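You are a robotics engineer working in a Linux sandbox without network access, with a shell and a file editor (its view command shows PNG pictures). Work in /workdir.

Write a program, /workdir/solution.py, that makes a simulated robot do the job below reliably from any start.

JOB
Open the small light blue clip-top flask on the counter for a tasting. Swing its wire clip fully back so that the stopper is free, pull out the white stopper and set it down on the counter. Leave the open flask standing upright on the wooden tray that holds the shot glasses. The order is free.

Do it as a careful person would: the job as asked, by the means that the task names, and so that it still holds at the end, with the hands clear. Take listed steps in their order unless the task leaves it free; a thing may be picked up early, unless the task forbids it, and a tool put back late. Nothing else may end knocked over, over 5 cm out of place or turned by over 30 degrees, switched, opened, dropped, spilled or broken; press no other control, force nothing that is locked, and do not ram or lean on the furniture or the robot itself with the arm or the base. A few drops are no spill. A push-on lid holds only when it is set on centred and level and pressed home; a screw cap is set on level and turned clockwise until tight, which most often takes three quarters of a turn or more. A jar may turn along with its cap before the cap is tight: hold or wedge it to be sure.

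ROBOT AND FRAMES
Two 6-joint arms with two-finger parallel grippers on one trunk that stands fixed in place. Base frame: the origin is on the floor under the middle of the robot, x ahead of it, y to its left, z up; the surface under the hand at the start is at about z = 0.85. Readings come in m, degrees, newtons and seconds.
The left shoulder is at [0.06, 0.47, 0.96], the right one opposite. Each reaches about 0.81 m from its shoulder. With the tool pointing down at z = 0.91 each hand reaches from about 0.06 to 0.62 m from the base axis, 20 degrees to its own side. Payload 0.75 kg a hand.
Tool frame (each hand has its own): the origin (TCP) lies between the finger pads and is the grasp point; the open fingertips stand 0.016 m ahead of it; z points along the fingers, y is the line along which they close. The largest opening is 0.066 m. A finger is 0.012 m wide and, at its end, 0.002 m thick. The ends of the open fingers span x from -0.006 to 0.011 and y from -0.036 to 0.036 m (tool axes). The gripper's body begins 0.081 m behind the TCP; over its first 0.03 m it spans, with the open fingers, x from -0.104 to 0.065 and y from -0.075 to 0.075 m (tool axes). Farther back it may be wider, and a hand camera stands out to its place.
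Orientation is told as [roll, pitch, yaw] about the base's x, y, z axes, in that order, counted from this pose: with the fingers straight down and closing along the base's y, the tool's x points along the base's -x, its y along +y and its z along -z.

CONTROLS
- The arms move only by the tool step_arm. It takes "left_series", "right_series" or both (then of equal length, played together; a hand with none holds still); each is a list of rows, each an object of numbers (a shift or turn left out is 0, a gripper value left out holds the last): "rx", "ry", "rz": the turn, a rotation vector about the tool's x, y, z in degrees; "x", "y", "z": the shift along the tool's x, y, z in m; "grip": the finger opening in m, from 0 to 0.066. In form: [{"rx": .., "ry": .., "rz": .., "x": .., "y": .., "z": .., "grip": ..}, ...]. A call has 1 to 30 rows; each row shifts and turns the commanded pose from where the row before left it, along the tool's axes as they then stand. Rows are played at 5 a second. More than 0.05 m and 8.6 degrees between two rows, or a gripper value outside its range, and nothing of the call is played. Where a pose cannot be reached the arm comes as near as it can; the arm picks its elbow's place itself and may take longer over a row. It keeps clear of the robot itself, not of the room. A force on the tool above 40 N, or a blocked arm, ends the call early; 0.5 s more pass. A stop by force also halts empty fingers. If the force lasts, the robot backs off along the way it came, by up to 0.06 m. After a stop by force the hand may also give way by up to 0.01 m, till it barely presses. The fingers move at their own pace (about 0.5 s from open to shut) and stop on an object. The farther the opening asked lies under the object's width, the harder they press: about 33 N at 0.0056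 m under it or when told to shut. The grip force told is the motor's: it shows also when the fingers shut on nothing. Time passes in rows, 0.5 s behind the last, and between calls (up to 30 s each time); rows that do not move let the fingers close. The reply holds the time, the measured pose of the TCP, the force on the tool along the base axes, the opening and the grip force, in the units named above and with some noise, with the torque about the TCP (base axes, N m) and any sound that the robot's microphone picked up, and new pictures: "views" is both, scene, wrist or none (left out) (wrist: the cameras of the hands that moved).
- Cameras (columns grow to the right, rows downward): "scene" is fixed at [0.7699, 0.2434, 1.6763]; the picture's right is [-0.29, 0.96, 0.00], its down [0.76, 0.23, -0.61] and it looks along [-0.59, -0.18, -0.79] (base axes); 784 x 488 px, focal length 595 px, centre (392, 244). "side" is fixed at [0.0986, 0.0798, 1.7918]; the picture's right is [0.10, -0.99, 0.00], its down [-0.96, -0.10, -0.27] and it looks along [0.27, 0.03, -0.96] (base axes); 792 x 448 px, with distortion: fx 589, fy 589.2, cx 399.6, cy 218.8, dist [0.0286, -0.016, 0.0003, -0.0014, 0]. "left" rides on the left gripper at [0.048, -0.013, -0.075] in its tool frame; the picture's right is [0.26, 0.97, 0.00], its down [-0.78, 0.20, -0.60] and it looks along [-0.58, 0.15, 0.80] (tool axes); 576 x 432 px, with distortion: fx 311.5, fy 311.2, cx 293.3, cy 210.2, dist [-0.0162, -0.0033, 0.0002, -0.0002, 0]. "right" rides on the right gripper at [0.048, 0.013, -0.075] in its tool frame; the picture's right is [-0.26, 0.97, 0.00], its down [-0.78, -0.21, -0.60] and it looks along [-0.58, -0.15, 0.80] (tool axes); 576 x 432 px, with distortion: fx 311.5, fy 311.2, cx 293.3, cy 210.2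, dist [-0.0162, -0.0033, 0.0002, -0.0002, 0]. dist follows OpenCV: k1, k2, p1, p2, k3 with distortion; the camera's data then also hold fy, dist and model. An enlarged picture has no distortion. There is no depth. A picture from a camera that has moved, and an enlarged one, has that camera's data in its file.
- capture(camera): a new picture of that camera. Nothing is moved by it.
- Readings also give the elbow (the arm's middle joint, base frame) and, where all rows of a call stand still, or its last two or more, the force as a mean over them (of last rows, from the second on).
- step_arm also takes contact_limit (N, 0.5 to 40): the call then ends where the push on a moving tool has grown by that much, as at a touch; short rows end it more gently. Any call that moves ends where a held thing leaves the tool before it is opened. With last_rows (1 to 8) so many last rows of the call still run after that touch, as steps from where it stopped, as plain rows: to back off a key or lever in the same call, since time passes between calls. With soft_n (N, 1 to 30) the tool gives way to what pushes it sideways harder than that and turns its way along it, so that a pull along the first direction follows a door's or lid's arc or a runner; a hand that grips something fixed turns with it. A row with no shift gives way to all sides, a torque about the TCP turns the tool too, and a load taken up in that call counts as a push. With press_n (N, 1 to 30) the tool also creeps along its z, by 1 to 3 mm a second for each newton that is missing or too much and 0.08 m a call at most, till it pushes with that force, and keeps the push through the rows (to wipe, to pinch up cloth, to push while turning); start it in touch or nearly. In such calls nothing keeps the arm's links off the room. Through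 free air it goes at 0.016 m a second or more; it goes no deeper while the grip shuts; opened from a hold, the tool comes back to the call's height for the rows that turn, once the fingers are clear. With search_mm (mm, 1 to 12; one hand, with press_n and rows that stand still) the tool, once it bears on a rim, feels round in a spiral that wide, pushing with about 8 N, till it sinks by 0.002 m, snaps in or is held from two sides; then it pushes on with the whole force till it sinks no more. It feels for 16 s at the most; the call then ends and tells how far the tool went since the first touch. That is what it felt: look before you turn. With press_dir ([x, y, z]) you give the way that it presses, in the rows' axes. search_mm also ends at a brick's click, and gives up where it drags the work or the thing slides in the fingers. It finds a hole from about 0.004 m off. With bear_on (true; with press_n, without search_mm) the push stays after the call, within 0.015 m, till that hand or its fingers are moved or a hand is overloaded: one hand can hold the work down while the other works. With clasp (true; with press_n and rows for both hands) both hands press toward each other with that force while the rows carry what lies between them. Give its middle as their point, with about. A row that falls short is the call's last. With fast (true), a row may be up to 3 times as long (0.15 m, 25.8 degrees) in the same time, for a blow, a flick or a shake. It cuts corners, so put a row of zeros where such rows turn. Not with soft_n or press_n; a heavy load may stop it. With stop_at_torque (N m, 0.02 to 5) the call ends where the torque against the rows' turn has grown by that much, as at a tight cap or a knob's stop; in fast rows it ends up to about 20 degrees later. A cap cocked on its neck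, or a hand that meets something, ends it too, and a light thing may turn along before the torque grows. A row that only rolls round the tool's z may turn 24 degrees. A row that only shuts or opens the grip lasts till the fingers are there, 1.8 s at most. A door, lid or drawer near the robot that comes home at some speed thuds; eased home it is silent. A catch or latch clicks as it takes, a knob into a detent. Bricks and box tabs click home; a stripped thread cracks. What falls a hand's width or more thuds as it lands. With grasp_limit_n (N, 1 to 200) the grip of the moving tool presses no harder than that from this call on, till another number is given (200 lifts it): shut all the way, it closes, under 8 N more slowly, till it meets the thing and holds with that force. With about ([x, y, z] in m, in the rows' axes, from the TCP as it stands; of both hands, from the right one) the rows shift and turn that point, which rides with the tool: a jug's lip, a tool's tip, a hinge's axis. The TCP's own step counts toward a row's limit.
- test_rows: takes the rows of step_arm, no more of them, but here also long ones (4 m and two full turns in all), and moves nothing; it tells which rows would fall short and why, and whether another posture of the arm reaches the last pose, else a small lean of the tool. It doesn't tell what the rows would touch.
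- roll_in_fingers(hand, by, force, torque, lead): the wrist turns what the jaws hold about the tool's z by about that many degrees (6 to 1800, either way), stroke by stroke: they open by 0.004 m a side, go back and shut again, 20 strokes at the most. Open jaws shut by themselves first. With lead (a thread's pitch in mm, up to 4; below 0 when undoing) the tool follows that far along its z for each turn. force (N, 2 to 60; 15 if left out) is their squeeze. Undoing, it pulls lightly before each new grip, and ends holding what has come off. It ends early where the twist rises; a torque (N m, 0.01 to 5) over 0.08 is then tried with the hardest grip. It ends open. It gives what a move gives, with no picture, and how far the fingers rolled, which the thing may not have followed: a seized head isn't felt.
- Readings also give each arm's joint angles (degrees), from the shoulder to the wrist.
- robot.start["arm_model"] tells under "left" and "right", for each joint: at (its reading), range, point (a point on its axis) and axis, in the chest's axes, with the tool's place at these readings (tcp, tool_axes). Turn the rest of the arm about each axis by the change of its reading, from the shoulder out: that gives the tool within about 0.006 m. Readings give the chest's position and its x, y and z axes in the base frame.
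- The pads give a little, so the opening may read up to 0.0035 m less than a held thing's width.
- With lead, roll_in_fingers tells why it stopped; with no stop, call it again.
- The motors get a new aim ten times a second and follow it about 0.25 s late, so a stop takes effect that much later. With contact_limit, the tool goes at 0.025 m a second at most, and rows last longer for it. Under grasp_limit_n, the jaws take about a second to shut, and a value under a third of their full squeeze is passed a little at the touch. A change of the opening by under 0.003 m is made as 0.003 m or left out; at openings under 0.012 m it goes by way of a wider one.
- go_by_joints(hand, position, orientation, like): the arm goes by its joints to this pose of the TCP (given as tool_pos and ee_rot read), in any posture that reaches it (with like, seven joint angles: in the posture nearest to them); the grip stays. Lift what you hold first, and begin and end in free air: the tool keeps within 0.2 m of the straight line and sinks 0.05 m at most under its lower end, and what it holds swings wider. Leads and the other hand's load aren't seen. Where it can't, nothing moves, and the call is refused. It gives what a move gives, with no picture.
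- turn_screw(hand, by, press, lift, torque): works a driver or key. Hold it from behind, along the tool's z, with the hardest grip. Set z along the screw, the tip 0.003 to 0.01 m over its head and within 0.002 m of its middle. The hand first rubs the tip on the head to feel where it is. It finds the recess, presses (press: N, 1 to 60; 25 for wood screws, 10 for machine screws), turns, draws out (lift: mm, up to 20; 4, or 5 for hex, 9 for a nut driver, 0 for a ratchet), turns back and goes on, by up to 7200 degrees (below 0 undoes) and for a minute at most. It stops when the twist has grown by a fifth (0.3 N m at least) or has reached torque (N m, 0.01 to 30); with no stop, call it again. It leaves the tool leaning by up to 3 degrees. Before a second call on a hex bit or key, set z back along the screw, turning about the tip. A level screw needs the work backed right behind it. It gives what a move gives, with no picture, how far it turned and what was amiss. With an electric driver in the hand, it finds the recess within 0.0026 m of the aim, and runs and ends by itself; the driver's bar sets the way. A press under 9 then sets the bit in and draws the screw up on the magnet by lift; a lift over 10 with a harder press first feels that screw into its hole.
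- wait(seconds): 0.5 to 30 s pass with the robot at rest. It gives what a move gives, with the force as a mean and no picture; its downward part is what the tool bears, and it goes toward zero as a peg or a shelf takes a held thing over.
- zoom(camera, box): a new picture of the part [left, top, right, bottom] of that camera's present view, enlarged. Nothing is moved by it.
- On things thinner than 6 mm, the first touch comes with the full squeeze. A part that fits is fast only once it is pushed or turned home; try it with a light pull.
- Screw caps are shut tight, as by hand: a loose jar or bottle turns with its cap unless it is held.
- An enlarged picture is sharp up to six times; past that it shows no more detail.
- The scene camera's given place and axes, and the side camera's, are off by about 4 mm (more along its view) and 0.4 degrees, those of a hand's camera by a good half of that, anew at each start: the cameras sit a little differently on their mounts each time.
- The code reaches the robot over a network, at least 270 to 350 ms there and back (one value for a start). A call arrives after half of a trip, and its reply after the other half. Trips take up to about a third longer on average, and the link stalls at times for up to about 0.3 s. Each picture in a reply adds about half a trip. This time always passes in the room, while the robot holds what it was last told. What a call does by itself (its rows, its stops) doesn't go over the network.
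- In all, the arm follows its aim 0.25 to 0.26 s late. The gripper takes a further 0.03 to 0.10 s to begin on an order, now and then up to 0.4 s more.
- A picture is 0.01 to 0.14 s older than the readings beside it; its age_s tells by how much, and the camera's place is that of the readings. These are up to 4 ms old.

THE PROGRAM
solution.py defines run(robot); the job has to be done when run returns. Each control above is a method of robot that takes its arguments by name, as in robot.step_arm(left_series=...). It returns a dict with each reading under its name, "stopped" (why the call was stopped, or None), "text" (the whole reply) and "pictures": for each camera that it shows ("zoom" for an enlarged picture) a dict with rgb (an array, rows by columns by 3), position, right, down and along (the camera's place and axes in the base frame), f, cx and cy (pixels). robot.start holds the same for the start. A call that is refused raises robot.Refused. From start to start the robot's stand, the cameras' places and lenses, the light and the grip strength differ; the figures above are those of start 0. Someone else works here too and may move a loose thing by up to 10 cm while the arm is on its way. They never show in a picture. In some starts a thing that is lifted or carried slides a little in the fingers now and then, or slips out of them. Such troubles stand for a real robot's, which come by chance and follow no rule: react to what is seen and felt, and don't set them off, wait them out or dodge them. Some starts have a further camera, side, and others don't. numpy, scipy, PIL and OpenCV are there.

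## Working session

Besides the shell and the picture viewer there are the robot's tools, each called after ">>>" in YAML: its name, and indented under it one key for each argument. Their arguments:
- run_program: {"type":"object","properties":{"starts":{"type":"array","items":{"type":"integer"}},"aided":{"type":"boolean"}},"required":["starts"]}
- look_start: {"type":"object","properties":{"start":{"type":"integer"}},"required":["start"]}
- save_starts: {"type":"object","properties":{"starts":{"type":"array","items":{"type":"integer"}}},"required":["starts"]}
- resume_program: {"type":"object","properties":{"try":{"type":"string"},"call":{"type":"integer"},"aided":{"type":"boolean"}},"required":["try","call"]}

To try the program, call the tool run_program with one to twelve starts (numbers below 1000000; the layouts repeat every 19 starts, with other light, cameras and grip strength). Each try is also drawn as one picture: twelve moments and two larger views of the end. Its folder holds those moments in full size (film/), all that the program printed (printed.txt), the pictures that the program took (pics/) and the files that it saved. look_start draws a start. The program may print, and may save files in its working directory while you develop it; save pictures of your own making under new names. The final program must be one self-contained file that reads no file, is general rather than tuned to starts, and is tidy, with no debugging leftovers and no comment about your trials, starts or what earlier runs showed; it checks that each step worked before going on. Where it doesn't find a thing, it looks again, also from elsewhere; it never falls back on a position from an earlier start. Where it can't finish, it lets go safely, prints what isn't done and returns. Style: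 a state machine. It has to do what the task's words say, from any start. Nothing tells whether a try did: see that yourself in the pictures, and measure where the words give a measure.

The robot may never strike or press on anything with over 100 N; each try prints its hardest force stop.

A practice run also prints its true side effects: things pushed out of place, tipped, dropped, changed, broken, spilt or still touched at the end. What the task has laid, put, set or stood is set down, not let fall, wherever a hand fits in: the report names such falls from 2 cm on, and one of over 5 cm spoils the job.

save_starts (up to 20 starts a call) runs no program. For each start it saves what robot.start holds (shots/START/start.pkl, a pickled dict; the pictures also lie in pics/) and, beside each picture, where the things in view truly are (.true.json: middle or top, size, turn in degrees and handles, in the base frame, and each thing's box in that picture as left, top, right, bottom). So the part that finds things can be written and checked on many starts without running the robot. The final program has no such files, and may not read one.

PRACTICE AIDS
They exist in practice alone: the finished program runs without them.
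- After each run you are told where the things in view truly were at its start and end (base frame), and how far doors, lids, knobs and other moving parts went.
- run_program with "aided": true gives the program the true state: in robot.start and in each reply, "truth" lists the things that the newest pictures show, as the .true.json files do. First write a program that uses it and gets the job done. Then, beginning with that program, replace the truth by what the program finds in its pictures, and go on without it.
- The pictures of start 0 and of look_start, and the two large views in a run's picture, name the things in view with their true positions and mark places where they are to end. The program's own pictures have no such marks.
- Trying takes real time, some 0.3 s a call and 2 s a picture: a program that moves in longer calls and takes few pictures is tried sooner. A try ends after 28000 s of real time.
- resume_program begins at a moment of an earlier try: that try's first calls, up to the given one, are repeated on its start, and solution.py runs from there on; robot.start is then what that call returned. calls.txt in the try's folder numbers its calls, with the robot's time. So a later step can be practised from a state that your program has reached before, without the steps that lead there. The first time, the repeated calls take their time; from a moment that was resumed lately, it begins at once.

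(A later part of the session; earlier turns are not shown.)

```bash
cd /workdir && ls && wc -l src/*.py && cat src/a_*.py src/b_*.py
```

```text
dbg.py
e1.py
e10.py
e11.py
e12.py
e13.py
e2.py
e3.py
e4.py
e5.py
e6.py
e7.py
e8.py
e9.py
ed.py
lg.sh
lib0.py
mk.sh
mkres.py
mont.py
old
pics
runs
seg.sh
sh.py
shots
sm.py
solution.py
src
src_v1
st.sh
start0
t1.py
t10.py
t11.py
t12.py
t13.py
t14.py
t15.py
t16.py
t17.py
t18.py
t19.py
t2.py
t20.py
t21.py
t22.py
t23.py
t24.py
t25.py
t26.py
t3.py
t30.py
t31.py
t32.py
t4.py
t5.py
t6.py
t7.py
t8.py
t9.py
tmp
util.py
x_log.py
x_look.py
x_spy.py
x_tail.py
xa.py
  110 src/a_head.py
  310 src/b_fit.py
  160 src/c_find.py
  256 src/d_arm.py
  566 src/e_job.py
 1402 total
"""Opens the clip-top flask, lays its stopper on the counter and stands the flask on the tray.

The left hand is the holder, the right hand the opener. The holder takes the flask by the neck while
the opener pushes the clip off its catch, then by the body while the opener swings the clip back and
pulls the stopper, and at last carries it to the tray. The arms' readings are too far off to be
shared, so each hand keeps its own estimate of the flask and works by its own camera.
"""
from collections import Counter
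from contextlib import suppress
from dataclasses import dataclass, replace
from enum import Enum

import cv2
import numpy as np
from scipy.ndimage import gaussian_filter1d
from scipy.spatial.transform import Rotation

MM = 0.001
UP = np.array([0.0, 0.0, 1.0])
TOOL_DOWN = np.diag([-1.0, 1.0, -1.0])
COUNTER_Z = 0.85


# ---------------------------------------------------------------- geometry

def turn(vector):
    """Rotation matrix of a rotation vector given in degrees."""
    return Rotation.from_rotvec(vector, degrees=True).as_matrix()


def turn_of(matrix):
    """Rotation vector, in degrees, of a rotation matrix."""
    return Rotation.from_matrix(matrix).as_rotvec(degrees=True)


def norm(vector):
    return float(np.linalg.norm(vector))


def wrap(angle):
    return (angle + 180.0) % 360.0 - 180.0


def heading_of(vector):
    return float(np.degrees(np.arctan2(vector[1], vector[0])))


def level(heading):
    """Horizontal unit vector with this heading."""
    return np.array([np.cos(np.radians(heading)), np.sin(np.radians(heading)), 0.0])


def aim(heading, dip):
    """Tool axes with the fingers along a heading, dipped below the horizontal, closing level."""
    return turn(heading * UP) @ turn([0.0, dip - 90.0, 0.0]) @ TOOL_DOWN


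def righting(axis):
    """The least turn that makes this axis vertical."""
    normal = np.cross(axis, UP)
    return turn(normal / max(norm(normal), 1e-9) * np.degrees(np.arctan2(norm(normal), axis[2])))


@dataclass(frozen=True)
class Pose:
    """A rigid placement: origin p and axes R."""
    p: np.ndarray
    R: np.ndarray

    def __call__(self, points):
        return np.asarray(points, float) @ self.R.T + self.p

    def __matmul__(self, other):
        return Pose(self(other.p), self.R @ other.R)

    def inverse(self):
        return Pose(-self.p @ self.R, self.R.T)

    def shifted(self, shift):
        return Pose(self.p + shift, self.R)

    def turned(self, rotation, about):
        return Pose(about + rotation @ (self.p - about), rotation @ self.R)

    def backed(self, distance):
        """The pose drawn back along its own z."""
        return self.shifted(-distance * self.R[:, 2])

    def toward(self, other, share):
        return Pose(self.p + share * (other.p - self.p),
                    self.R @ turn(share * turn_of(self.R.T @ other.R)))

    @property
    def heading(self):
        return heading_of(self.R[:, 0])

    @property
    def tilt(self):
        return float(np.degrees(np.arccos(np.clip(self.R[2, 2], -1.0, 1.0))))


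def upright(x, y, z, heading):
    return Pose(np.array([x, y, z], float), turn(heading * UP))


def raised(pose, z):
    """The pose, lifted to this level if it lies lower."""
    return pose.shifted(max(z - pose.p[2], 0.0) * UP)


# ---------------------------------------------------------------- pictures

class View:
    """A picture freed of distortion, with its camera (x right, y down, z along the view)."""

    def __init__(self, picture, correction=0.0):
        self.f = picture["f"]
        self.centre = np.array([picture["cx"], picture["cy"]]) - 0.5
        self.rgb = np.ascontiguousarray(picture["rgb"], np.uint8)
        if "dist" in picture:
            plain = np.array([[self.f, 0, self.centre[0]], [0, self.f, self.centre[1]], [0, 0, 1]])
            lens = plain.copy()
            lens[1, 1] = picture.get("fy", self.f)
            maps = cv2.initUndistortRectifyMap(lens, np.array(picture["dist"], float), None, plain,
                                               self.rgb.shape[1::-1], cv2.CV_32FC1)
            self.rgb = cv2.remap(self.rgb, *maps, cv2.INTER_CUBIC, borderMode=cv2.BORDER_REPLICATE)
        axes = np.array([picture["right"], picture["down"], picture["along"]], float).T
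        self.camera = Pose(np.add(picture["position"], correction), Rotation.from_matrix(axes).as_matrix())
        self.size = np.array(self.rgb.shape[1::-1])
        self.tone = np.log(self.rgb.astype(np.float32) + 25.0)

    def depth(self, points):
        return (np.asarray(points) - self.camera.p) @ self.camera.R[:, 2]

    def project(self, points):
        local = (np.asarray(points) - self.camera.p) @ self.camera.R
        return self.centre + self.f * local[..., :2] / np.maximum(local[..., 2:], 0.01)

    def ray(self, pixel):
        direction = self.camera.R @ np.append((np.asarray(pixel) - self.centre) / self.f, 1.0)
        return direction / norm(direction)

    def at_height(self, pixel, z):
        """Where the ray through a pixel meets the level z."""
        direction = self.ray(pixel)
        return self.camera.p + direction * (z - self.camera.p[2]) / min(direction[2], -1e-3)

    def shows(self, pixels, margin=3.0):
        return np.all((pixels >= margin) & (pixels <= self.size - 1 - margin), axis=-1)


def sample(image, pixels):
    """Interpolated values of an image on a grid of pixel positions."""
    return cv2.remap(image, np.asarray(pixels, np.float32), None, cv2.INTER_LINEAR,
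                     borderMode=cv2.BORDER_REPLICATE)


# ---------------------------------------------------------------- the flask's shape
# Its frame: origin under the foot, z up, y along the clip's hinge; the clip swings toward +x,
# the side that bears the red charm.

PIVOT_Z = 114.0 * MM
CLIP_RADIUS = 37.7 * MM
CLIP_HALF_WIDTH = 13.0 * MM
CLIP_OPEN = 85.0
WIRE_RADIUS = 1.0 * MM
STOPPER_Z = 144.5 * MM
STOPPER_FOOT = 10.5 * MM
BODY, STOPPER, WIRE = range(3)


def rings(*sections):
    """Points on elliptic sections given as (z, half depth, half width) in mm."""
    around = np.linspace(0.0, 2.0 * np.pi, 48, endpoint=False)
    return MM * np.vstack([np.c_[x * np.cos(around), y * np.sin(around), np.full(48, z)]
                           for z, x, y in sections])


BODY_POINTS = rings((9.5, 11.6, 16.8), (20, 11.9, 19.7), (30, 12.1, 21.8), (40, 12.2, 23.2),
                    (50, 12.3, 24.0), (60, 12.3, 24.0), (70, 12.2, 23.1), (80, 12.1, 21.2),
                    (90, 11.9, 18.3), (100, 11.5, 14.2), (105, 11.1, 11.6), (107, 9.8, 10.0))
STOPPER_POINTS = rings((140.3, 9.8, 9.8), (147.6, 9.8, 9.8), (149.0, 8.4, 8.4))


def clip_point(angle, radius, side):
    """A point of the clip in the flask's frame; side runs from -1 to 1 across it."""
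    angle = np.radians(angle)
    return np.stack(np.broadcast_arrays(radius * np.sin(angle), side * CLIP_HALF_WIDTH,
                                        PIVOT_Z + radius * np.cos(angle)), -1)


@dataclass(frozen=True)
class Flask:
    """Where the flask is, the state of its parts, and how well each part matched a picture."""
    pose: Pose
    clip: float = 0.0
    parts: tuple = (BODY, STOPPER, WIRE)
    match: tuple = (0.0, 0.0, 0.0)

    @property
    def top(self):
        return self.pose(STOPPER_Z * UP)

    @property
    def score(self):
        return sum(self.match[part] for part in self.parts)

    @property
    def seen(self):
        top = self.match[STOPPER] + 0.4 * self.match[WIRE] * (WIRE in self.parts)
        return self.match[BODY] > 0.45 or (STOPPER in self.parts and top > 0.38)


def outline(view, pose, cloud, count):
    """Evenly spaced points on a convex part's silhouette, and the outward normals in the picture."""
    pixels = view.project(pose(cloud))
    hull = cv2.convexHull(pixels.astype(np.float32), returnPoints=False)[:, 0]
    after = np.roll(hull, -1)
    sight = pose.inverse()(view.camera.p) - cloud[hull]
    sight /= np.linalg.norm(sight, axis=1, keepdims=True)
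    lengths = np.linalg.norm(np.cross(cloud[after] - cloud[hull], sight), axis=1) + 1e-9
    ends = np.cumsum(lengths)
    places = (np.arange(count) + 0.5) / count * ends[-1]
    edge = np.searchsorted(ends, places)
    share = ((ends[edge] - places) / lengths[edge])[:, None]
    points = share * cloud[hull[edge]] + (1.0 - share) * cloud[after[edge]]
    return points, normals_of(pixels[after[edge]] - pixels[hull[edge]])


def normals_of(tangents):
    return tangents[:, ::-1] * [1.0, -1.0] / (np.linalg.norm(tangents, axis=1, keepdims=True) + 1e-9)


def wire_line(view, flask):
    """Points on the middle of the clip's wire, but for those that are seen end-on or lie behind the neck."""
    radii = np.linspace(0.008, CLIP_RADIUS - 0.003, 18)
    stretches = (clip_point(flask.clip, radii, -1.0), clip_point(flask.clip, radii, 1.0),
                 clip_point(flask.clip, CLIP_RADIUS, np.linspace(-0.8, 0.8, 16)))
    points, normals = [], []
    for line in stretches:
        ends = flask.pose(line[[0, -1]])
        run = np.diff(view.project(ends), axis=0)
        if norm(run) * view.depth(ends[0]) / view.f > 0.25 * norm(ends[1] - ends[0]):
            points.append(line)
            normals.append(np.repeat(normals_of(run), len(line), axis=0))
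    points, normals = np.vstack(points), np.vstack(normals)
    sight = flask.pose.inverse()(view.camera.p) - points
    share = -(points * sight)[:, :2].sum(axis=1) / (sight[:, :2] ** 2).sum(axis=1)
    nearest = points + np.maximum(share, 0.0)[:, None] * sight
    seen = (np.hypot(nearest[:, 0], nearest[:, 1]) > 10.0 * MM) | (nearest[:, 2] > 149.0 * MM)
    return points[seen], normals[seen]


def stopper_line(view, pose):
    """The silhouette of the stopper's head, with the near halves of its lower rim and of its top face's rim."""
    points, normals = outline(view, pose, STOPPER_POINTS, 60)
    upper = points[:, 2] > STOPPER_POINTS[0, 2] + 0.5 * MM
    facing = turn((heading_of(pose.inverse()(view.camera.p)) + np.linspace(-70.0, 70.0, 14))[:, None] * UP)
    rims = [facing @ point for point in (STOPPER_POINTS[0], STOPPER_POINTS[48])]
    return (np.vstack([points[upper], *rims]),
            np.vstack([normals[upper], *(-normals_of(np.gradient(view.project(pose(rim)), axis=0)) for rim in rims)]))


def part_line(view, flask, part):
    if part == BODY:
        return outline(view, flask.pose, BODY_POINTS, 110)
    return stopper_line(view, flask.pose) if part == STOPPER else wire_line(view, flask)


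def edge_evidence(view, places, normals, part, reach):
    """How much the picture looks like this part's edge, from 0 to 1, along each normal.

    Gives the offsets (m), the evidence for each place and offset, and pixels per metre.
    """
    scale = view.f / np.maximum(view.depth(places), 0.02)
    step = WIRE_RADIUS / 6.0
    pad = 18
    offsets = step * np.arange(-int(reach / step) - pad, int(reach / step) + pad + 1)
    across = normals * scale[:, None]
    along = across[:, ::-1] * [1.0, -1.0]
    grid = view.project(places)[:, None] + offsets[:, None] * across[:, None]
    tone = np.mean([sample(view.tone, grid + side * MM * along[:, None])
                    for side in (-0.8, -0.4, 0.0, 0.4, 0.8)], axis=0)
    blur = max(0.35 * MM if part == BODY else 0.2 * MM, 0.7 / np.median(scale)) / step
    slope = gaussian_filter1d(tone, blur, axis=1, order=1) * blur * 2.5
    if part == BODY:
        evidence = saturated(slope[..., 0] - slope[..., 1], 0.09)
    elif part == STOPPER:
        inside = np.roll(whiteness(gaussian_filter1d(tone, blur, axis=1)), int(2.0 * blur + 2.0), axis=1)
        evidence = saturated(-slope[..., 1:].mean(axis=2), 0.08) * inside
    else:
        colour = slope - slope.mean(axis=2, keepdims=True)
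        power = (slope ** 2).mean(axis=2) + 6.0 * (colour ** 2).mean(axis=2)
        edge = power / (power + 0.5 * gaussian_filter1d(power, 2.5 * blur, axis=1) + 0.06 ** 2)
        evidence = np.roll(edge, 6, axis=1) * np.roll(edge, -6, axis=1) * greyness(gaussian_filter1d(tone, 4.0, axis=1)) ** 0.5
    evidence *= view.shows(grid)
    return offsets[pad:-pad], evidence[:, pad:-pad], scale


def saturated(value, half):
    value = np.maximum(value, 0.0)
    return value ** 2 / (value ** 2 + half ** 2)


def greyness(tone):
    return 1.0 / (1.0 + (np.ptp(tone, axis=-1) / 0.4) ** 4)


def whiteness(tone):
    return np.clip((tone.min(axis=-1) - 4.6) / 0.7, 0.0, 1.0) / (1.0 + (np.ptp(tone, axis=-1) / 0.3) ** 4)


def varied(flask, change, about):
    """The flask shifted (mm) and turned (degrees) about a point, with its clip swung on (degrees)."""
    pose = flask.pose.turned(turn(change[3:6]), about).shifted(change[:3] * MM)
    return replace(flask, pose=pose, clip=flask.clip + change[6])


def matched(views, flask):
    """The flask with the mean evidence that the views give for each part."""
    match = []
    for part in (BODY, STOPPER, WIRE):
        found = [np.zeros(3)]
        for view in views:
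            points, normals = part_line(view, flask, part)
            places = flask.pose(points)
            evidence = edge_evidence(view, places, normals, part, 0.6 * MM if part == BODY else 0.35 * MM)[1]
            found.append(evidence.max(axis=1)[view.shows(view.project(places))])
        match.append(float(np.concatenate(found).mean()))
    return replace(flask, match=tuple(match))


def fit_flask(views, guess, spread, blurs=(2.5, 2.0, 1.5, 1.0, 0.8, 0.6, 0.5, 0.4)):
    """Draws the model onto the edges in the views.

    spread is the guess's uncertainty, in the terms of varied(); blurs are the search widths in mm.
    """
    about = guess.pose(0.1 * UP)
    change = np.zeros(7)
    prior = np.diag(1.0 / np.maximum(spread, 1e-3) ** 2)
    for blur in blurs:
        flask = varied(guess, change, about)
        hinge, pivot = flask.pose.R[:, 1], flask.pose(PIVOT_Z * UP)
        slopes, evidences, noises, widths = [], [], [], []
        for view in views:
            for part in flask.parts:
                points, normals = part_line(view, flask, part)
                places = flask.pose(points)
                offsets, evidence, scale = edge_evidence(view, places, normals, part, 3.5 * blur * MM)
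                arms = places - about - change[:3] * MM
                motions = ([np.tile(axis * MM, (len(places), 1)) for axis in np.eye(3)]
                           + [np.radians(np.cross(axis, arms)) for axis in np.eye(3)]
                           + [np.radians(np.cross(hinge, places - pivot)) * (part == WIRE)])
                moved = view.project(places + 0.1 * np.array(motions)) - view.project(places)
                slopes.append((10.0 * (moved * normals).sum(axis=2) / scale / MM).T)
                evidences.append(evidence ** 3)
                noises.append(np.hypot(1.6 if part == BODY else 0.7, 2.0 / scale / MM))
                widths.append(np.full((len(places), 1), min(blur, 1.5) if part == STOPPER else blur))
        slope, evidence, noise = np.vstack(slopes), np.vstack(evidences), np.concatenate(noises)
        step = np.zeros(7)
        for _ in range(5):
            weight = evidence * np.exp(-0.5 * ((offsets / MM - (slope @ step)[:, None]) / np.vstack(widths)) ** 2)
            total = weight.sum(axis=1)
            wanted = weight @ offsets / MM / (total + 1e-9)
            weighted = slope.T * total / (total + 0.15) / (noise ** 2 + (2.0 * blur) ** 2)
            step = np.linalg.solve(weighted @ slope + prior, weighted @ wanted - prior @ change)
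        change = change + step
    return matched(views, varied(guess, change, about))


def blueness(view):
    """How much each pixel has the flask's light blue, from 0 to 1."""
    red, green, blue = np.moveaxis(cv2.GaussianBlur(view.tone, (0, 0), 0.8), 2, 0)
    return (np.clip((green - red - 0.02) / 0.06, 0, 1)
            * np.clip((1.2 * (green - red) + 0.07 - (blue - green)) / 0.05, 0, 1)
            * np.clip((0.36 - (blue - green)) / 0.06, 0, 1) * np.clip((blue - green + 0.04) / 0.04, 0, 1))


def slid_onto_colours(view, guess, reach):
    """The guess shifted across the view, by up to reach, to where it best covers blue and white."""
    scale = view.f / view.depth(guess.pose(PIVOT_Z * UP))
    shrink = min(1.0, 1.0 / MM / scale)
    pad = int(reach * scale * shrink)
    layers = [(BODY_POINTS, blueness(view))] + [(STOPPER_POINTS, 2.0 * whiteness(view.tone))] * (STOPPER in guess.parts)
    score = 0.0
    for cloud, colour in layers:
        colour = cv2.resize(colour, None, fx=shrink, fy=shrink, interpolation=cv2.INTER_AREA)
        hull = cv2.convexHull((view.project(guess.pose(cloud)) * shrink + pad).astype(np.int32))
        inside = cv2.fillConvexPoly(np.zeros(np.add(colour.shape, 2 * pad), np.float32), hull, 1.0)
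        pattern = 2.0 * inside - cv2.dilate(inside, np.ones((9, 9), np.uint8))
        score += cv2.matchTemplate(pattern, colour, cv2.TM_CCORR)
        score -= cv2.matchTemplate(inside, np.full_like(colour, 0.3), cv2.TM_CCORR)
    shift = (pad - np.array(cv2.minMaxLoc(score)[3])) / shrink / scale
    return replace(guess, pose=guess.pose.shifted(view.camera.R[:, :2] @ shift))


def rough_fit(view, guess, spread, reach):
    """The best fit from several starts, up to reach across the view."""
    sight = view.ray(view.project(guess.pose(PIVOT_Z * UP)))
    fits = []
    for depth in np.array([-1.2, 0.0, 1.2]) * spread[0] * MM:
        start = slid_onto_colours(view, replace(guess, pose=guess.pose.shifted(depth * sight)), reach)
        fits += [fit_flask([view], replace(start, pose=start.pose.backed(drop * MM)), spread) for drop in (-3, 0, 3)]
    return max(fits, key=lambda fit: fit.score)


def fit_clip(views, flask):
    """The flask with its clip sought over the whole travel and all parts fitted together."""
    loose = np.array([1.5, 1.5, 1.5, 2.0, 0.3, 5.0, 4.0])
    wires = [fit_flask(views, replace(flask, clip=angle, parts=(WIRE,)), loose, (2.0, 1.4, 1.0, 0.6))
             for angle in np.linspace(0.0, CLIP_OPEN + 5.0, 16)]
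    fits = []
    for wire in sorted(wires, key=lambda fit: fit.match[WIRE])[-3:]:
        for swing in (-6.0, 0.0, 6.0):
            start = Flask(flask.pose @ upright(0.0, 0.0, 0.0, swing), np.clip(wire.clip, 0.0, CLIP_OPEN),
                          flask.parts + (WIRE,))
            fits.append(fit_flask(views, start, np.array([3.0, 3.0, 3.0, 1.5, 1.5, 3.0, 2.0])))
    return max(fits, key=lambda fit: fit.score + 2.0 * fit.match[WIRE])
```

```bash
cd /workdir && cat src/c_*.py
```

```text
# ---------------------------------------------------------------- finding things

CELL = 2.0 * MM
COUNTER = np.stack(np.meshgrid(np.arange(0.1, 0.9, CELL), np.arange(-0.6, 0.7, CELL), [COUNTER_Z],
                               indexing="ij"), -1)[:, :, 0]
TRAY_HALF = np.array([0.114, 0.164])
TRAY_RIMS = (0.040, 0.048)
TRAY_FLOOR = 0.009
TRAY_HEIGHT = 0.062
CHARM_POINTS = MM * np.array([[15.0, y, z] for y in (-8.0, -6.0, -4.0) for z in (46.0, 52.0, 58.0, 64.0)])
LYING = Pose(MM * np.array([-58.0, 0.0, 14.0]), turn([0.0, 90.0, 0.0]))
HALF_ROUND = upright(0.0, 0.0, 0.0, 180.0)
# Silhouettes of the open fingers for a camera on the tool's +y side.
FINGER_OUTLINES = MM * np.array([[[14.1, 41, -8], [9.1, 33, 13.9], [-1.5, 33, 14.9], [-3.7, 33, -10]],
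                                 [[-9.2, -33, -10], [-3.4, -33, 18], [7.2, -33, 17.9], [13.2, -41, -8]]])


def mount_error(view, tool):
    """How far a hand's camera sits from its given place, in tool axes, told by the open fingers."""
    side = np.sign(tool.inverse()(view.camera.p)[1])
    edges = np.array([np.linspace(a, b, 14)[1:-1] for finger in FINGER_OUTLINES * [1.0, side, 1.0]
                      for a, b in zip(finger, finger[1:])])
    outward = -side * normals_of(np.gradient(view.project(tool(edges)), axis=1).reshape(-1, 2))
    cube = np.stack(np.meshgrid(*[np.linspace(-1.0, 1.0, 15)] * 3), -1).reshape(-1, 1, 3)
    error = np.zeros(3)
    for span, blur in ((9.0 * MM, 3.0), (3.0 * MM, 1.5), (1.0 * MM, 1.0)):
        red = cv2.GaussianBlur(view.rgb[..., 0].astype(np.float32), (0, 0), blur)
        pixels = view.project(tool(edges.reshape(-1, 3) - error - span * cube))
        contrast = (sample(red, pixels + blur * outward) - sample(red, pixels - blur * outward)).mean(axis=1)
        error = error + span * cube[contrast.argmax(), 0]
    return error if contrast.max() > 15.0 else np.zeros(3)


def seen_at(view, image, points):
    """Values of a one-channel image at a grid of places; 0 where the view does not show them."""
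    pixels = view.project(points)
    return sample(image.astype(np.float32), pixels) * (view.shows(pixels) & (view.depth(points) > 0.03))


def best_cell(score):
    return COUNTER[np.unravel_index(score.argmax(), score.shape)]


def standing_map(view):
    """For each cell of the counter, how much the view looks as if the flask stood there."""
    blue = blueness(view)
    aside = np.cross(COUNTER - view.camera.p, UP)
    aside /= np.linalg.norm(aside, axis=2, keepdims=True) + 1e-9
    inside, around = ([seen_at(view, blue, COUNTER + MM * (z * UP + way * width * aside))
                       for z in heights for way in (-1.0, 1.0)]
                      for width, heights in ((7.0, (20, 38, 56, 74, 92)), (34.0, (20, 56, 92, 130))))
    return cv2.GaussianBlur(np.mean(inside, axis=0) - 1.5 * np.mean(around, axis=0), (0, 0), 2.0)


def standing_fit(view, guess, headings=range(0, 360, 30)):
    """The best fit of a flask that stands near the guess, with about one of these headings."""
    spread = np.array([15.0, 15.0, 0.5, 0.5, 0.5, 20.0, 1.0])
    fits = []
    for heading in headings:
        start = slid_onto_colours(view, replace(guess, pose=upright(*guess.pose.p, heading)), 0.04)
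        shift = view.at_height(view.project(start.top), guess.top[2]) - start.top
        fits.append(fit_flask([view], replace(start, pose=start.pose.shifted(shift)), spread))
    return max(fits, key=lambda fit: fit.score)


def fallen_map(view):
    """For each cell of the counter, how much the view looks as if the flask lay there."""
    blue = seen_at(view, blueness(view), COUNTER + LYING.p[2] * UP)
    return cv2.GaussianBlur(blue, (0, 0), 0.012 / CELL) - 2.0 * cv2.GaussianBlur(blue, (0, 0), 0.06 / CELL)


def fallen_fit(view, guess):
    """The best fit of a flask that lies with its middle near the guess's foot, with any heading."""
    spread = np.array([12.0, 12.0, 5.0, 6.0, 6.0, 20.0, 1.0])
    starts = (replace(guess, pose=upright(*guess.pose.p, heading) @ LYING) for heading in range(0, 360, 30))
    return max((fit_flask([view], slid_onto_colours(view, start, 0.03), spread) for start in starts),
               key=lambda fit: fit.score)


def charm_way(view, pose):
    """A vector toward the flask's side with the red charm; the longer, the more clearly the view tells it."""
    red, green, blue = np.moveaxis(cv2.GaussianBlur(view.tone, (0, 0), 1.0), 2, 0)
    slack = int(2.0 * MM * view.f / view.depth(pose.p)) + 1
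    redness = cv2.dilate(saturated(red - 2.0 * green + blue - 0.15, 0.12), np.ones((2 * slack + 1,) * 2, np.uint8))
    body = cv2.convexHull(view.project(pose(BODY_POINTS)).astype(np.float32))
    way = np.zeros(3)
    for frame in (pose, pose @ HALF_ROUND):
        pixels = view.project(frame(CHARM_POINTS))
        covered = np.array([cv2.pointPolygonTest(body, tuple(pixel), False) > 0 for pixel in pixels])
        shown = view.shows(pixels) & ~(covered & (frame.inverse()(view.camera.p)[0] < 0.0))
        way += frame.R[:, 0] * np.mean(shown * (sample(redness, pixels[None])[0] - 0.3))
    return way


def facing(flask, way):
    """The flask, turned half round if its +x does not point this way."""
    return flask if flask.pose.R[:, 0] @ way >= 0.0 else replace(flask, pose=flask.pose @ HALF_ROUND)


def find_stopper(views, near, reach):
    """The place, level with a point and within reach of it, where a view shows a small white thing; or None."""
    scores = []
    for view in views:
        white = seen_at(view, whiteness(view.tone), COUNTER + (near[2] - COUNTER_Z) * UP)
        scores.append(cv2.GaussianBlur(white, (0, 0), 0.006 / CELL) - 2.5 * cv2.GaussianBlur(white, (0, 0), 0.025 / CELL))
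    score = (np.max(scores, axis=0) + 0.3 * np.min(scores, axis=0)) * (np.linalg.norm(COUNTER - near, axis=2) < reach)
    return np.append(best_cell(score)[:2], near[2]) if score.max() > 0.25 else None


def woodness(view):
    """How much each pixel has the colour of wood, from 0 to 1."""
    red, green, blue = np.moveaxis(cv2.GaussianBlur(view.tone, (0, 0), 1.0), 2, 0)
    return np.clip((red - green - 0.02) / 0.06, 0, 1) * np.clip((green - blue - 0.06) / 0.08, 0, 1)


def edge_map(view, height):
    """The edges on wood as seen from above, in complex numbers: strength, and twice the normal's heading."""
    places = COUNTER + height * UP
    tone = cv2.GaussianBlur(sample(view.tone[..., 1], view.project(places)), (0, 0), 0.8)
    slope = np.gradient(tone, axis=0) + 1j * np.gradient(tone, axis=1)
    wood = cv2.erode(seen_at(view, woodness(view), places), np.ones((7, 7), np.uint8))
    return wood * saturated(np.abs(slope), 0.035) * np.exp(2j * np.angle(slope))


def find_tray(views):
    """The pose of the rectangle of wooden walls that the views show best, and how well they show it."""
    edges = [sum(edge_map(view, height) for view in views) for height in TRAY_RIMS]
    steps = CELL * np.arange(-120, 121)
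    offsets = np.stack(np.meshgrid(steps, steps, indexing="ij"), -1)
    found = []
    for heading in range(-90, 90, 3):
        beyond = np.abs(offsets @ turn(heading * UP)[:2, :2]) - TRAY_HALF
        walls = []
        for axis in (0, 1):
            across = (edges[axis] * np.exp(-2j * np.radians(heading + 90.0 * axis))).real.astype(np.float32)
            narrow, wide = (np.exp(-0.5 * (beyond[..., axis] / width) ** 2) * (beyond[..., 1 - axis] < 0.0)
                            for width in (0.011, 0.025))
            walls.append(cv2.filter2D(across, -1, narrow / narrow.sum() - 0.7 * wide / wide.sum()))
        score = np.sqrt(np.maximum(walls[0], 0.0) * np.maximum(walls[1], 0.0))
        found.append((upright(*best_cell(score), heading), float(score.max())))
    return max(found, key=lambda entry: entry[1])


def beyond_tray(tray, places):
    """How far places lie outside the tray's walls; negative inside."""
    return (np.abs(tray.inverse()(places)[..., :2]) - TRAY_HALF).max(axis=-1)


def free_spot(views, wish, allowed, height=0.0):
    """The allowed cell nearest to the wish that some view shows as bare wood."""
    places = COUNTER + height * UP
    clutters = []
    for view in views:
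        clutter = np.abs(edge_map(view, height)) ** 3 + 1.0 - seen_at(view, woodness(view), places)
        clutters.append(cv2.GaussianBlur(clutter, (0, 0), 0.006 / CELL))
    clutter = cv2.GaussianBlur(np.min(clutters, axis=0), (0, 0), 0.02 / CELL)
    distance = np.linalg.norm((COUNTER - wish)[..., :2], axis=2)
    return best_cell(allowed * 10.0 - clutter - 2.0 * distance) + height * UP
```

```bash
cd /workdir && cat src/d_*.py
```

```text
# ---------------------------------------------------------------- arms

WIDE_OPEN = 0.066
# How far the tool trails its goal when it presses lightly or firmly.
LIGHT_TOUCH, FIRM_TOUCH = 0.004, 0.0065
# Elbow angles under which an arm moves unevenly, and under which it is too stretched to work.
EASY_BEND, LEAST_BEND = 63.0, 47.0


class Trouble(Exception):
    """A step did not work."""


class Chain:
    """Kinematics of one arm, from the robot's own description."""

    def __init__(self, start, side):
        model = start["arm_model"][side]
        chest = np.array(start["chest position"])
        self.rest = np.array(model["at"])
        self.limits = np.array(model["range"]).T
        self.points = np.array(model["point"]) + chest
        self.axes = np.array(model["axis"])
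        self.shoulder = self.points[1]
        self.tool = Pose(np.array(model["tcp"]) + chest,
                         Rotation.from_matrix(np.array(model["tool_axes"]).T).as_matrix())

    def forward(self, joints):
        """The tool's pose and Jacobian."""
        link = Pose(np.zeros(3), np.eye(3))
        points, axes = [], []
        for rotation, point, axis in zip(turn(self.axes * (joints - self.rest)[:, None]), self.points, self.axes):
            points.append(link(point))
            axes.append(link.R @ axis)
            link = link @ Pose(point - rotation @ point, rotation)
        tool = link @ self.tool
        return tool, np.hstack([np.cross(axes, tool.p - np.array(points)), axes]).T

    def pose(self, joints):
        return self.forward(joints)[0]

    def solve(self, goal, joints):
        """Joint angles for a pose, sought from the given ones, and what is left of the distance."""
        weights = np.array([1.0, 1.0, 1.0, 0.2, 0.2, 0.2])
        for _ in range(60):
            tool, jacobian = self.forward(joints)
            miss = np.append(goal.p - tool.p, np.radians(turn_of(goal.R @ tool.R.T))) * weights
            if norm(miss) < 3e-5:
                break
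            jacobian = jacobian * weights[:, None]
            damping = np.eye(6) * (1e-5 + 0.1 * miss @ miss)
            step = np.degrees(jacobian.T @ np.linalg.solve(jacobian @ jacobian.T + damping, miss))
            joints = np.clip(joints + step * min(1.0, 20.0 / np.abs(step).max()), *self.limits)
        return joints, norm(miss)

    def posture(self, goal):
        """Joint angles for a pose with the forearm least twisted; None where it is out of reach."""
        seeds = (np.append(self.rest[:4], [0.0, 60.0, roll]) for roll in (0.0, -120.0, 120.0))
        found = [joints for joints, miss in (self.solve(goal, seed) for seed in seeds) if miss < 0.001]
        return min(found, key=lambda joints: abs(joints[4]) + 360.0 * (joints[5] < 0.0), default=None)

    def bend(self, goal):
        """The elbow's angle at a pose; 0 where it is out of reach."""
        joints = self.posture(goal)
        return 0.0 if joints is None else joints[3]


class Arm:
    """One arm. Poses are in the terms of its own readings; commands make up for sag, friction and load."""

    # Degrees by which a joint trails its command: a fixed part, and a part per metre of the wrist's reach.
    SAG = np.array([[0.0, 0.0, 0.0, -0.43, 0.25, 0.0, 0.0], [0.0, -2.9, 0.0, 0.0, 0.0, 0.0, 0.0]])
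    FRICTION = np.array([[0.12, 0.32, 0.0, 0.37, 0.1, 0.18, 0.14], [0.0, 1.86, 0.0, 0.0, 0.0, 0.0, 0.0]])
    STIFFNESS = np.array([157.0, 300.0, 1.0, 400.0, 100.0, 120.0, 40.0])
    MOST_TRIM = 0.4

    def __init__(self, rig, side):
        start = rig.robot.start
        self.rig, self.side = rig, side
        self.chain = Chain(start, side)
        self.read(start)
        self.restart()
        self.trim = np.zeros(7)
        self.mount = mount_error(View(start["pictures"][side]), self.pose)
        self.flask = None

    def read(self, reply):
        rotation = Rotation.from_euler("xyz", reply[self.side + "_ee_rot"], degrees=True)
        self.pose = Pose(np.array(reply[self.side + "_tool_pos"]), rotation.as_matrix() @ TOOL_DOWN)
        self.joints = self.chain.solve(self.pose, np.array(reply[self.side + "_joint angles"]))[0]
        self.opening = reply[self.side + "_gripper_width"]
        self.squeeze = reply[self.side + "_grasp_force"]

    @property
    def holding(self):
        return self.squeeze > 12.0 and 0.008 < self.opening < 0.056

    @property
    def outward(self):
        return level(heading_of(self.pose.p - self.chain.shoulder))

    def go(self, goal):
        """Goes to a pose by the joints; the rows that follow then start from a known command."""
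        joints = self.chain.posture(goal)
        if joints is None:
            raise Trouble(f"the {self.side} arm does not reach {np.round(goal.p, 2)}")
        self.stay()
        self.goal, self.goal_joints = goal, joints
        command = self.chain.pose(joints + self.lead())
        angles = Rotation.from_matrix(command.R @ TOOL_DOWN).as_euler("xyz", degrees=True)
        reply = self.rig.robot.go_by_joints(hand=self.side, position=command.p.tolist(),
                                            orientation=angles.tolist(), like=joints.tolist())
        self.command = command
        self.rig.take_in(reply, [self])

    def restart(self):
        """Takes the measured pose as the commanded one, as the robot does after a stop."""
        self.stay()
        self.command = self.pose

    def stay(self):
        """Makes the present pose the goal, with no push and no lead against friction."""
        self.goal, self.goal_joints = self.pose, self.joints
        self.way, self.force = np.zeros(7), np.zeros(3)

    def lead(self):
        """How far the command has to lie beyond the goal, in degrees of each joint."""
        wrist = self.goal.backed(0.2).p - self.chain.shoulder
        jacobian = self.chain.forward(self.goal_joints)[1]
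        return ([1.0, norm(wrist[:2])] @ (self.SAG + self.FRICTION * self.way) + self.trim
                + np.degrees(self.force @ jacobian[:3] / self.STIFFNESS))

    def rows(self, path, stride=0.048):
        """Rows that lead through a list of joint angles while the tool presses with self.force."""
        rows = []
        for joints in path:
            self.way = np.clip(self.way + (joints - self.goal_joints) / 0.03, -1.0, 1.0)
            self.goal, self.goal_joints = self.chain.pose(joints), joints
            start, end = self.command, self.chain.pose(joints + self.lead())
            parts = 1 + int(max(norm(end.p - start.p) / stride, norm(turn_of(start.R.T @ end.R)) / 8.4))
            for part in range(parts):
                command = start.toward(end, (part + 1) / parts)
                step = self.command.inverse() @ command
                rows.append(dict(zip(("x", "y", "z", "rx", "ry", "rz"), np.append(step.p, turn_of(step.R)).tolist())))
                self.command = command
        return rows

    def bearing(self, force):
        """Rows that bring the tool's push to this force while it stays in place."""
        self.force = force
        return self.rows([self.goal_joints], stride=0.005)

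    def line(self, goals, speed):
        """Joint angles along straight lines from the present goal through these poses."""
        path, start, joints = [], self.goal, self.goal_joints
        for goal in goals:
            count = 1 + int(max(norm(goal.p - start.p), 0.003 * norm(turn_of(start.R.T @ goal.R))) / (0.2 * speed))
            for index in range(count):
                joints, miss = self.chain.solve(start.toward(goal, (index + 1) / count), joints)
                if miss > 0.003:
                    raise Trouble(f"the {self.side} arm does not reach {np.round(goal.p, 2)}")
                path.append(joints)
            start = goal
        return path

    def push(self, *goals, speed=0.03):
        """Moves on from the last goal, with no correction: for work in contact."""
        self.rig.play({self: self.rows(self.line(goals, speed))})

    def move(self, *goals, speed=0.08, within=np.inf):
        """Moves through free air, and makes up what is missing until the tool is that near."""
        for _ in range(3):
            self.stay()
            self.push(*goals, speed=speed)
            self.trim = np.clip(self.trim + 0.4 * (self.goal_joints - self.joints), -self.MOST_TRIM, self.MOST_TRIM)
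            if norm(self.pose.p - self.goal.p) < within:
                break
            goals = goals[-1:]

    def feel(self, *goals):
        """Moves through these poses one by one; tells whether the tool got through without being held up."""
        for goal in goals:
            self.push(goal)
            if norm(self.pose.p - goal.p) > 0.011:
                return False
        return True

    def touch_down(self, depth, lag=FIRM_TOUCH):
        """Goes down in small steps until the tool is held up by that lag; tells whether it was within that depth."""
        self.stay()
        for _ in range(int((depth + lag) / 0.003) + 1):
            self.push(self.goal.shifted(-0.003 * UP))
            if self.pose.p[2] - self.goal.p[2] > lag:
                return True
        return False

    def grip(self, opening, force=200.0):
        self.rig.play({self: [{"grip": float(min(opening, WIDE_OPEN))}]}, grasp_limit_n=force)

    def grasp(self):
        """Closes gently, then firmly; tells whether the fingers hold something."""
        self.grip(0.0, force=8.0)
        self.grip(0.0)
        return self.holding

    def let_go(self, opening=WIDE_OPEN):
        self.rig.relax(self)
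        self.grip(self.opening + 0.008)
        self.grip(opening)


class Rig:
    """The robot's arms and cameras."""

    def __init__(self, robot):
        self.robot = robot
        self.arms = {side: Arm(self, side) for side in ("left", "right")}
        self.fixed = [camera for camera in ("scene", "side") if camera in robot.start["pictures"]]

    def play(self, series, **options):
        """Plays the rows of one arm, or of both together, and lets them come to rest."""
        count = 1 + max(map(len, series.values()))
        series = {arm: rows + [{"x": 0.0}] * (count - len(rows)) for arm, rows in series.items()}
        for first in range(0, count, 30):
            batch = {arm.side + "_series": rows[first:first + 30] for arm, rows in series.items()}
            self.take_in(self.robot.step_arm(**batch, **options), series)

    def take_in(self, reply, moved):
        """Takes the readings from the reply to a move of these arms."""
        for arm in self.arms.values():
            arm.read(reply)
        if reply["stopped"]:
            for arm in moved:
                arm.restart()
            raise Trouble(reply["stopped"])

    def relax(self, *arms):
        """Eases off whatever these arms press with, leaving them where they are."""
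        for arm in arms:
            arm.stay()
        self.play({arm: arm.bearing(np.zeros(3)) for arm in arms})

    def view(self, camera, box=None):
        """A new picture of a camera, or of a part of its view."""
        reply = self.robot.capture(camera=camera) if box is None else self.robot.zoom(camera=camera, box=box)
        picture = reply["pictures"][camera if box is None else "zoom"]
        arm = self.arms.get(camera)
        return View(picture, arm.pose.R @ arm.mount if arm else 0.0)

    def close_up(self, camera, view, point, radius):
        """An enlarged picture of what lies within a radius of a point in the camera's present view."""
        half = np.clip(radius * view.f / max(view.depth(point), 0.02), 20.0, view.size[1] / 2.0)
        centre = np.clip(view.project(point), half, view.size - half)
        return self.view(camera, [int(edge) for edge in (*(centre - half), *(centre + half))])
```

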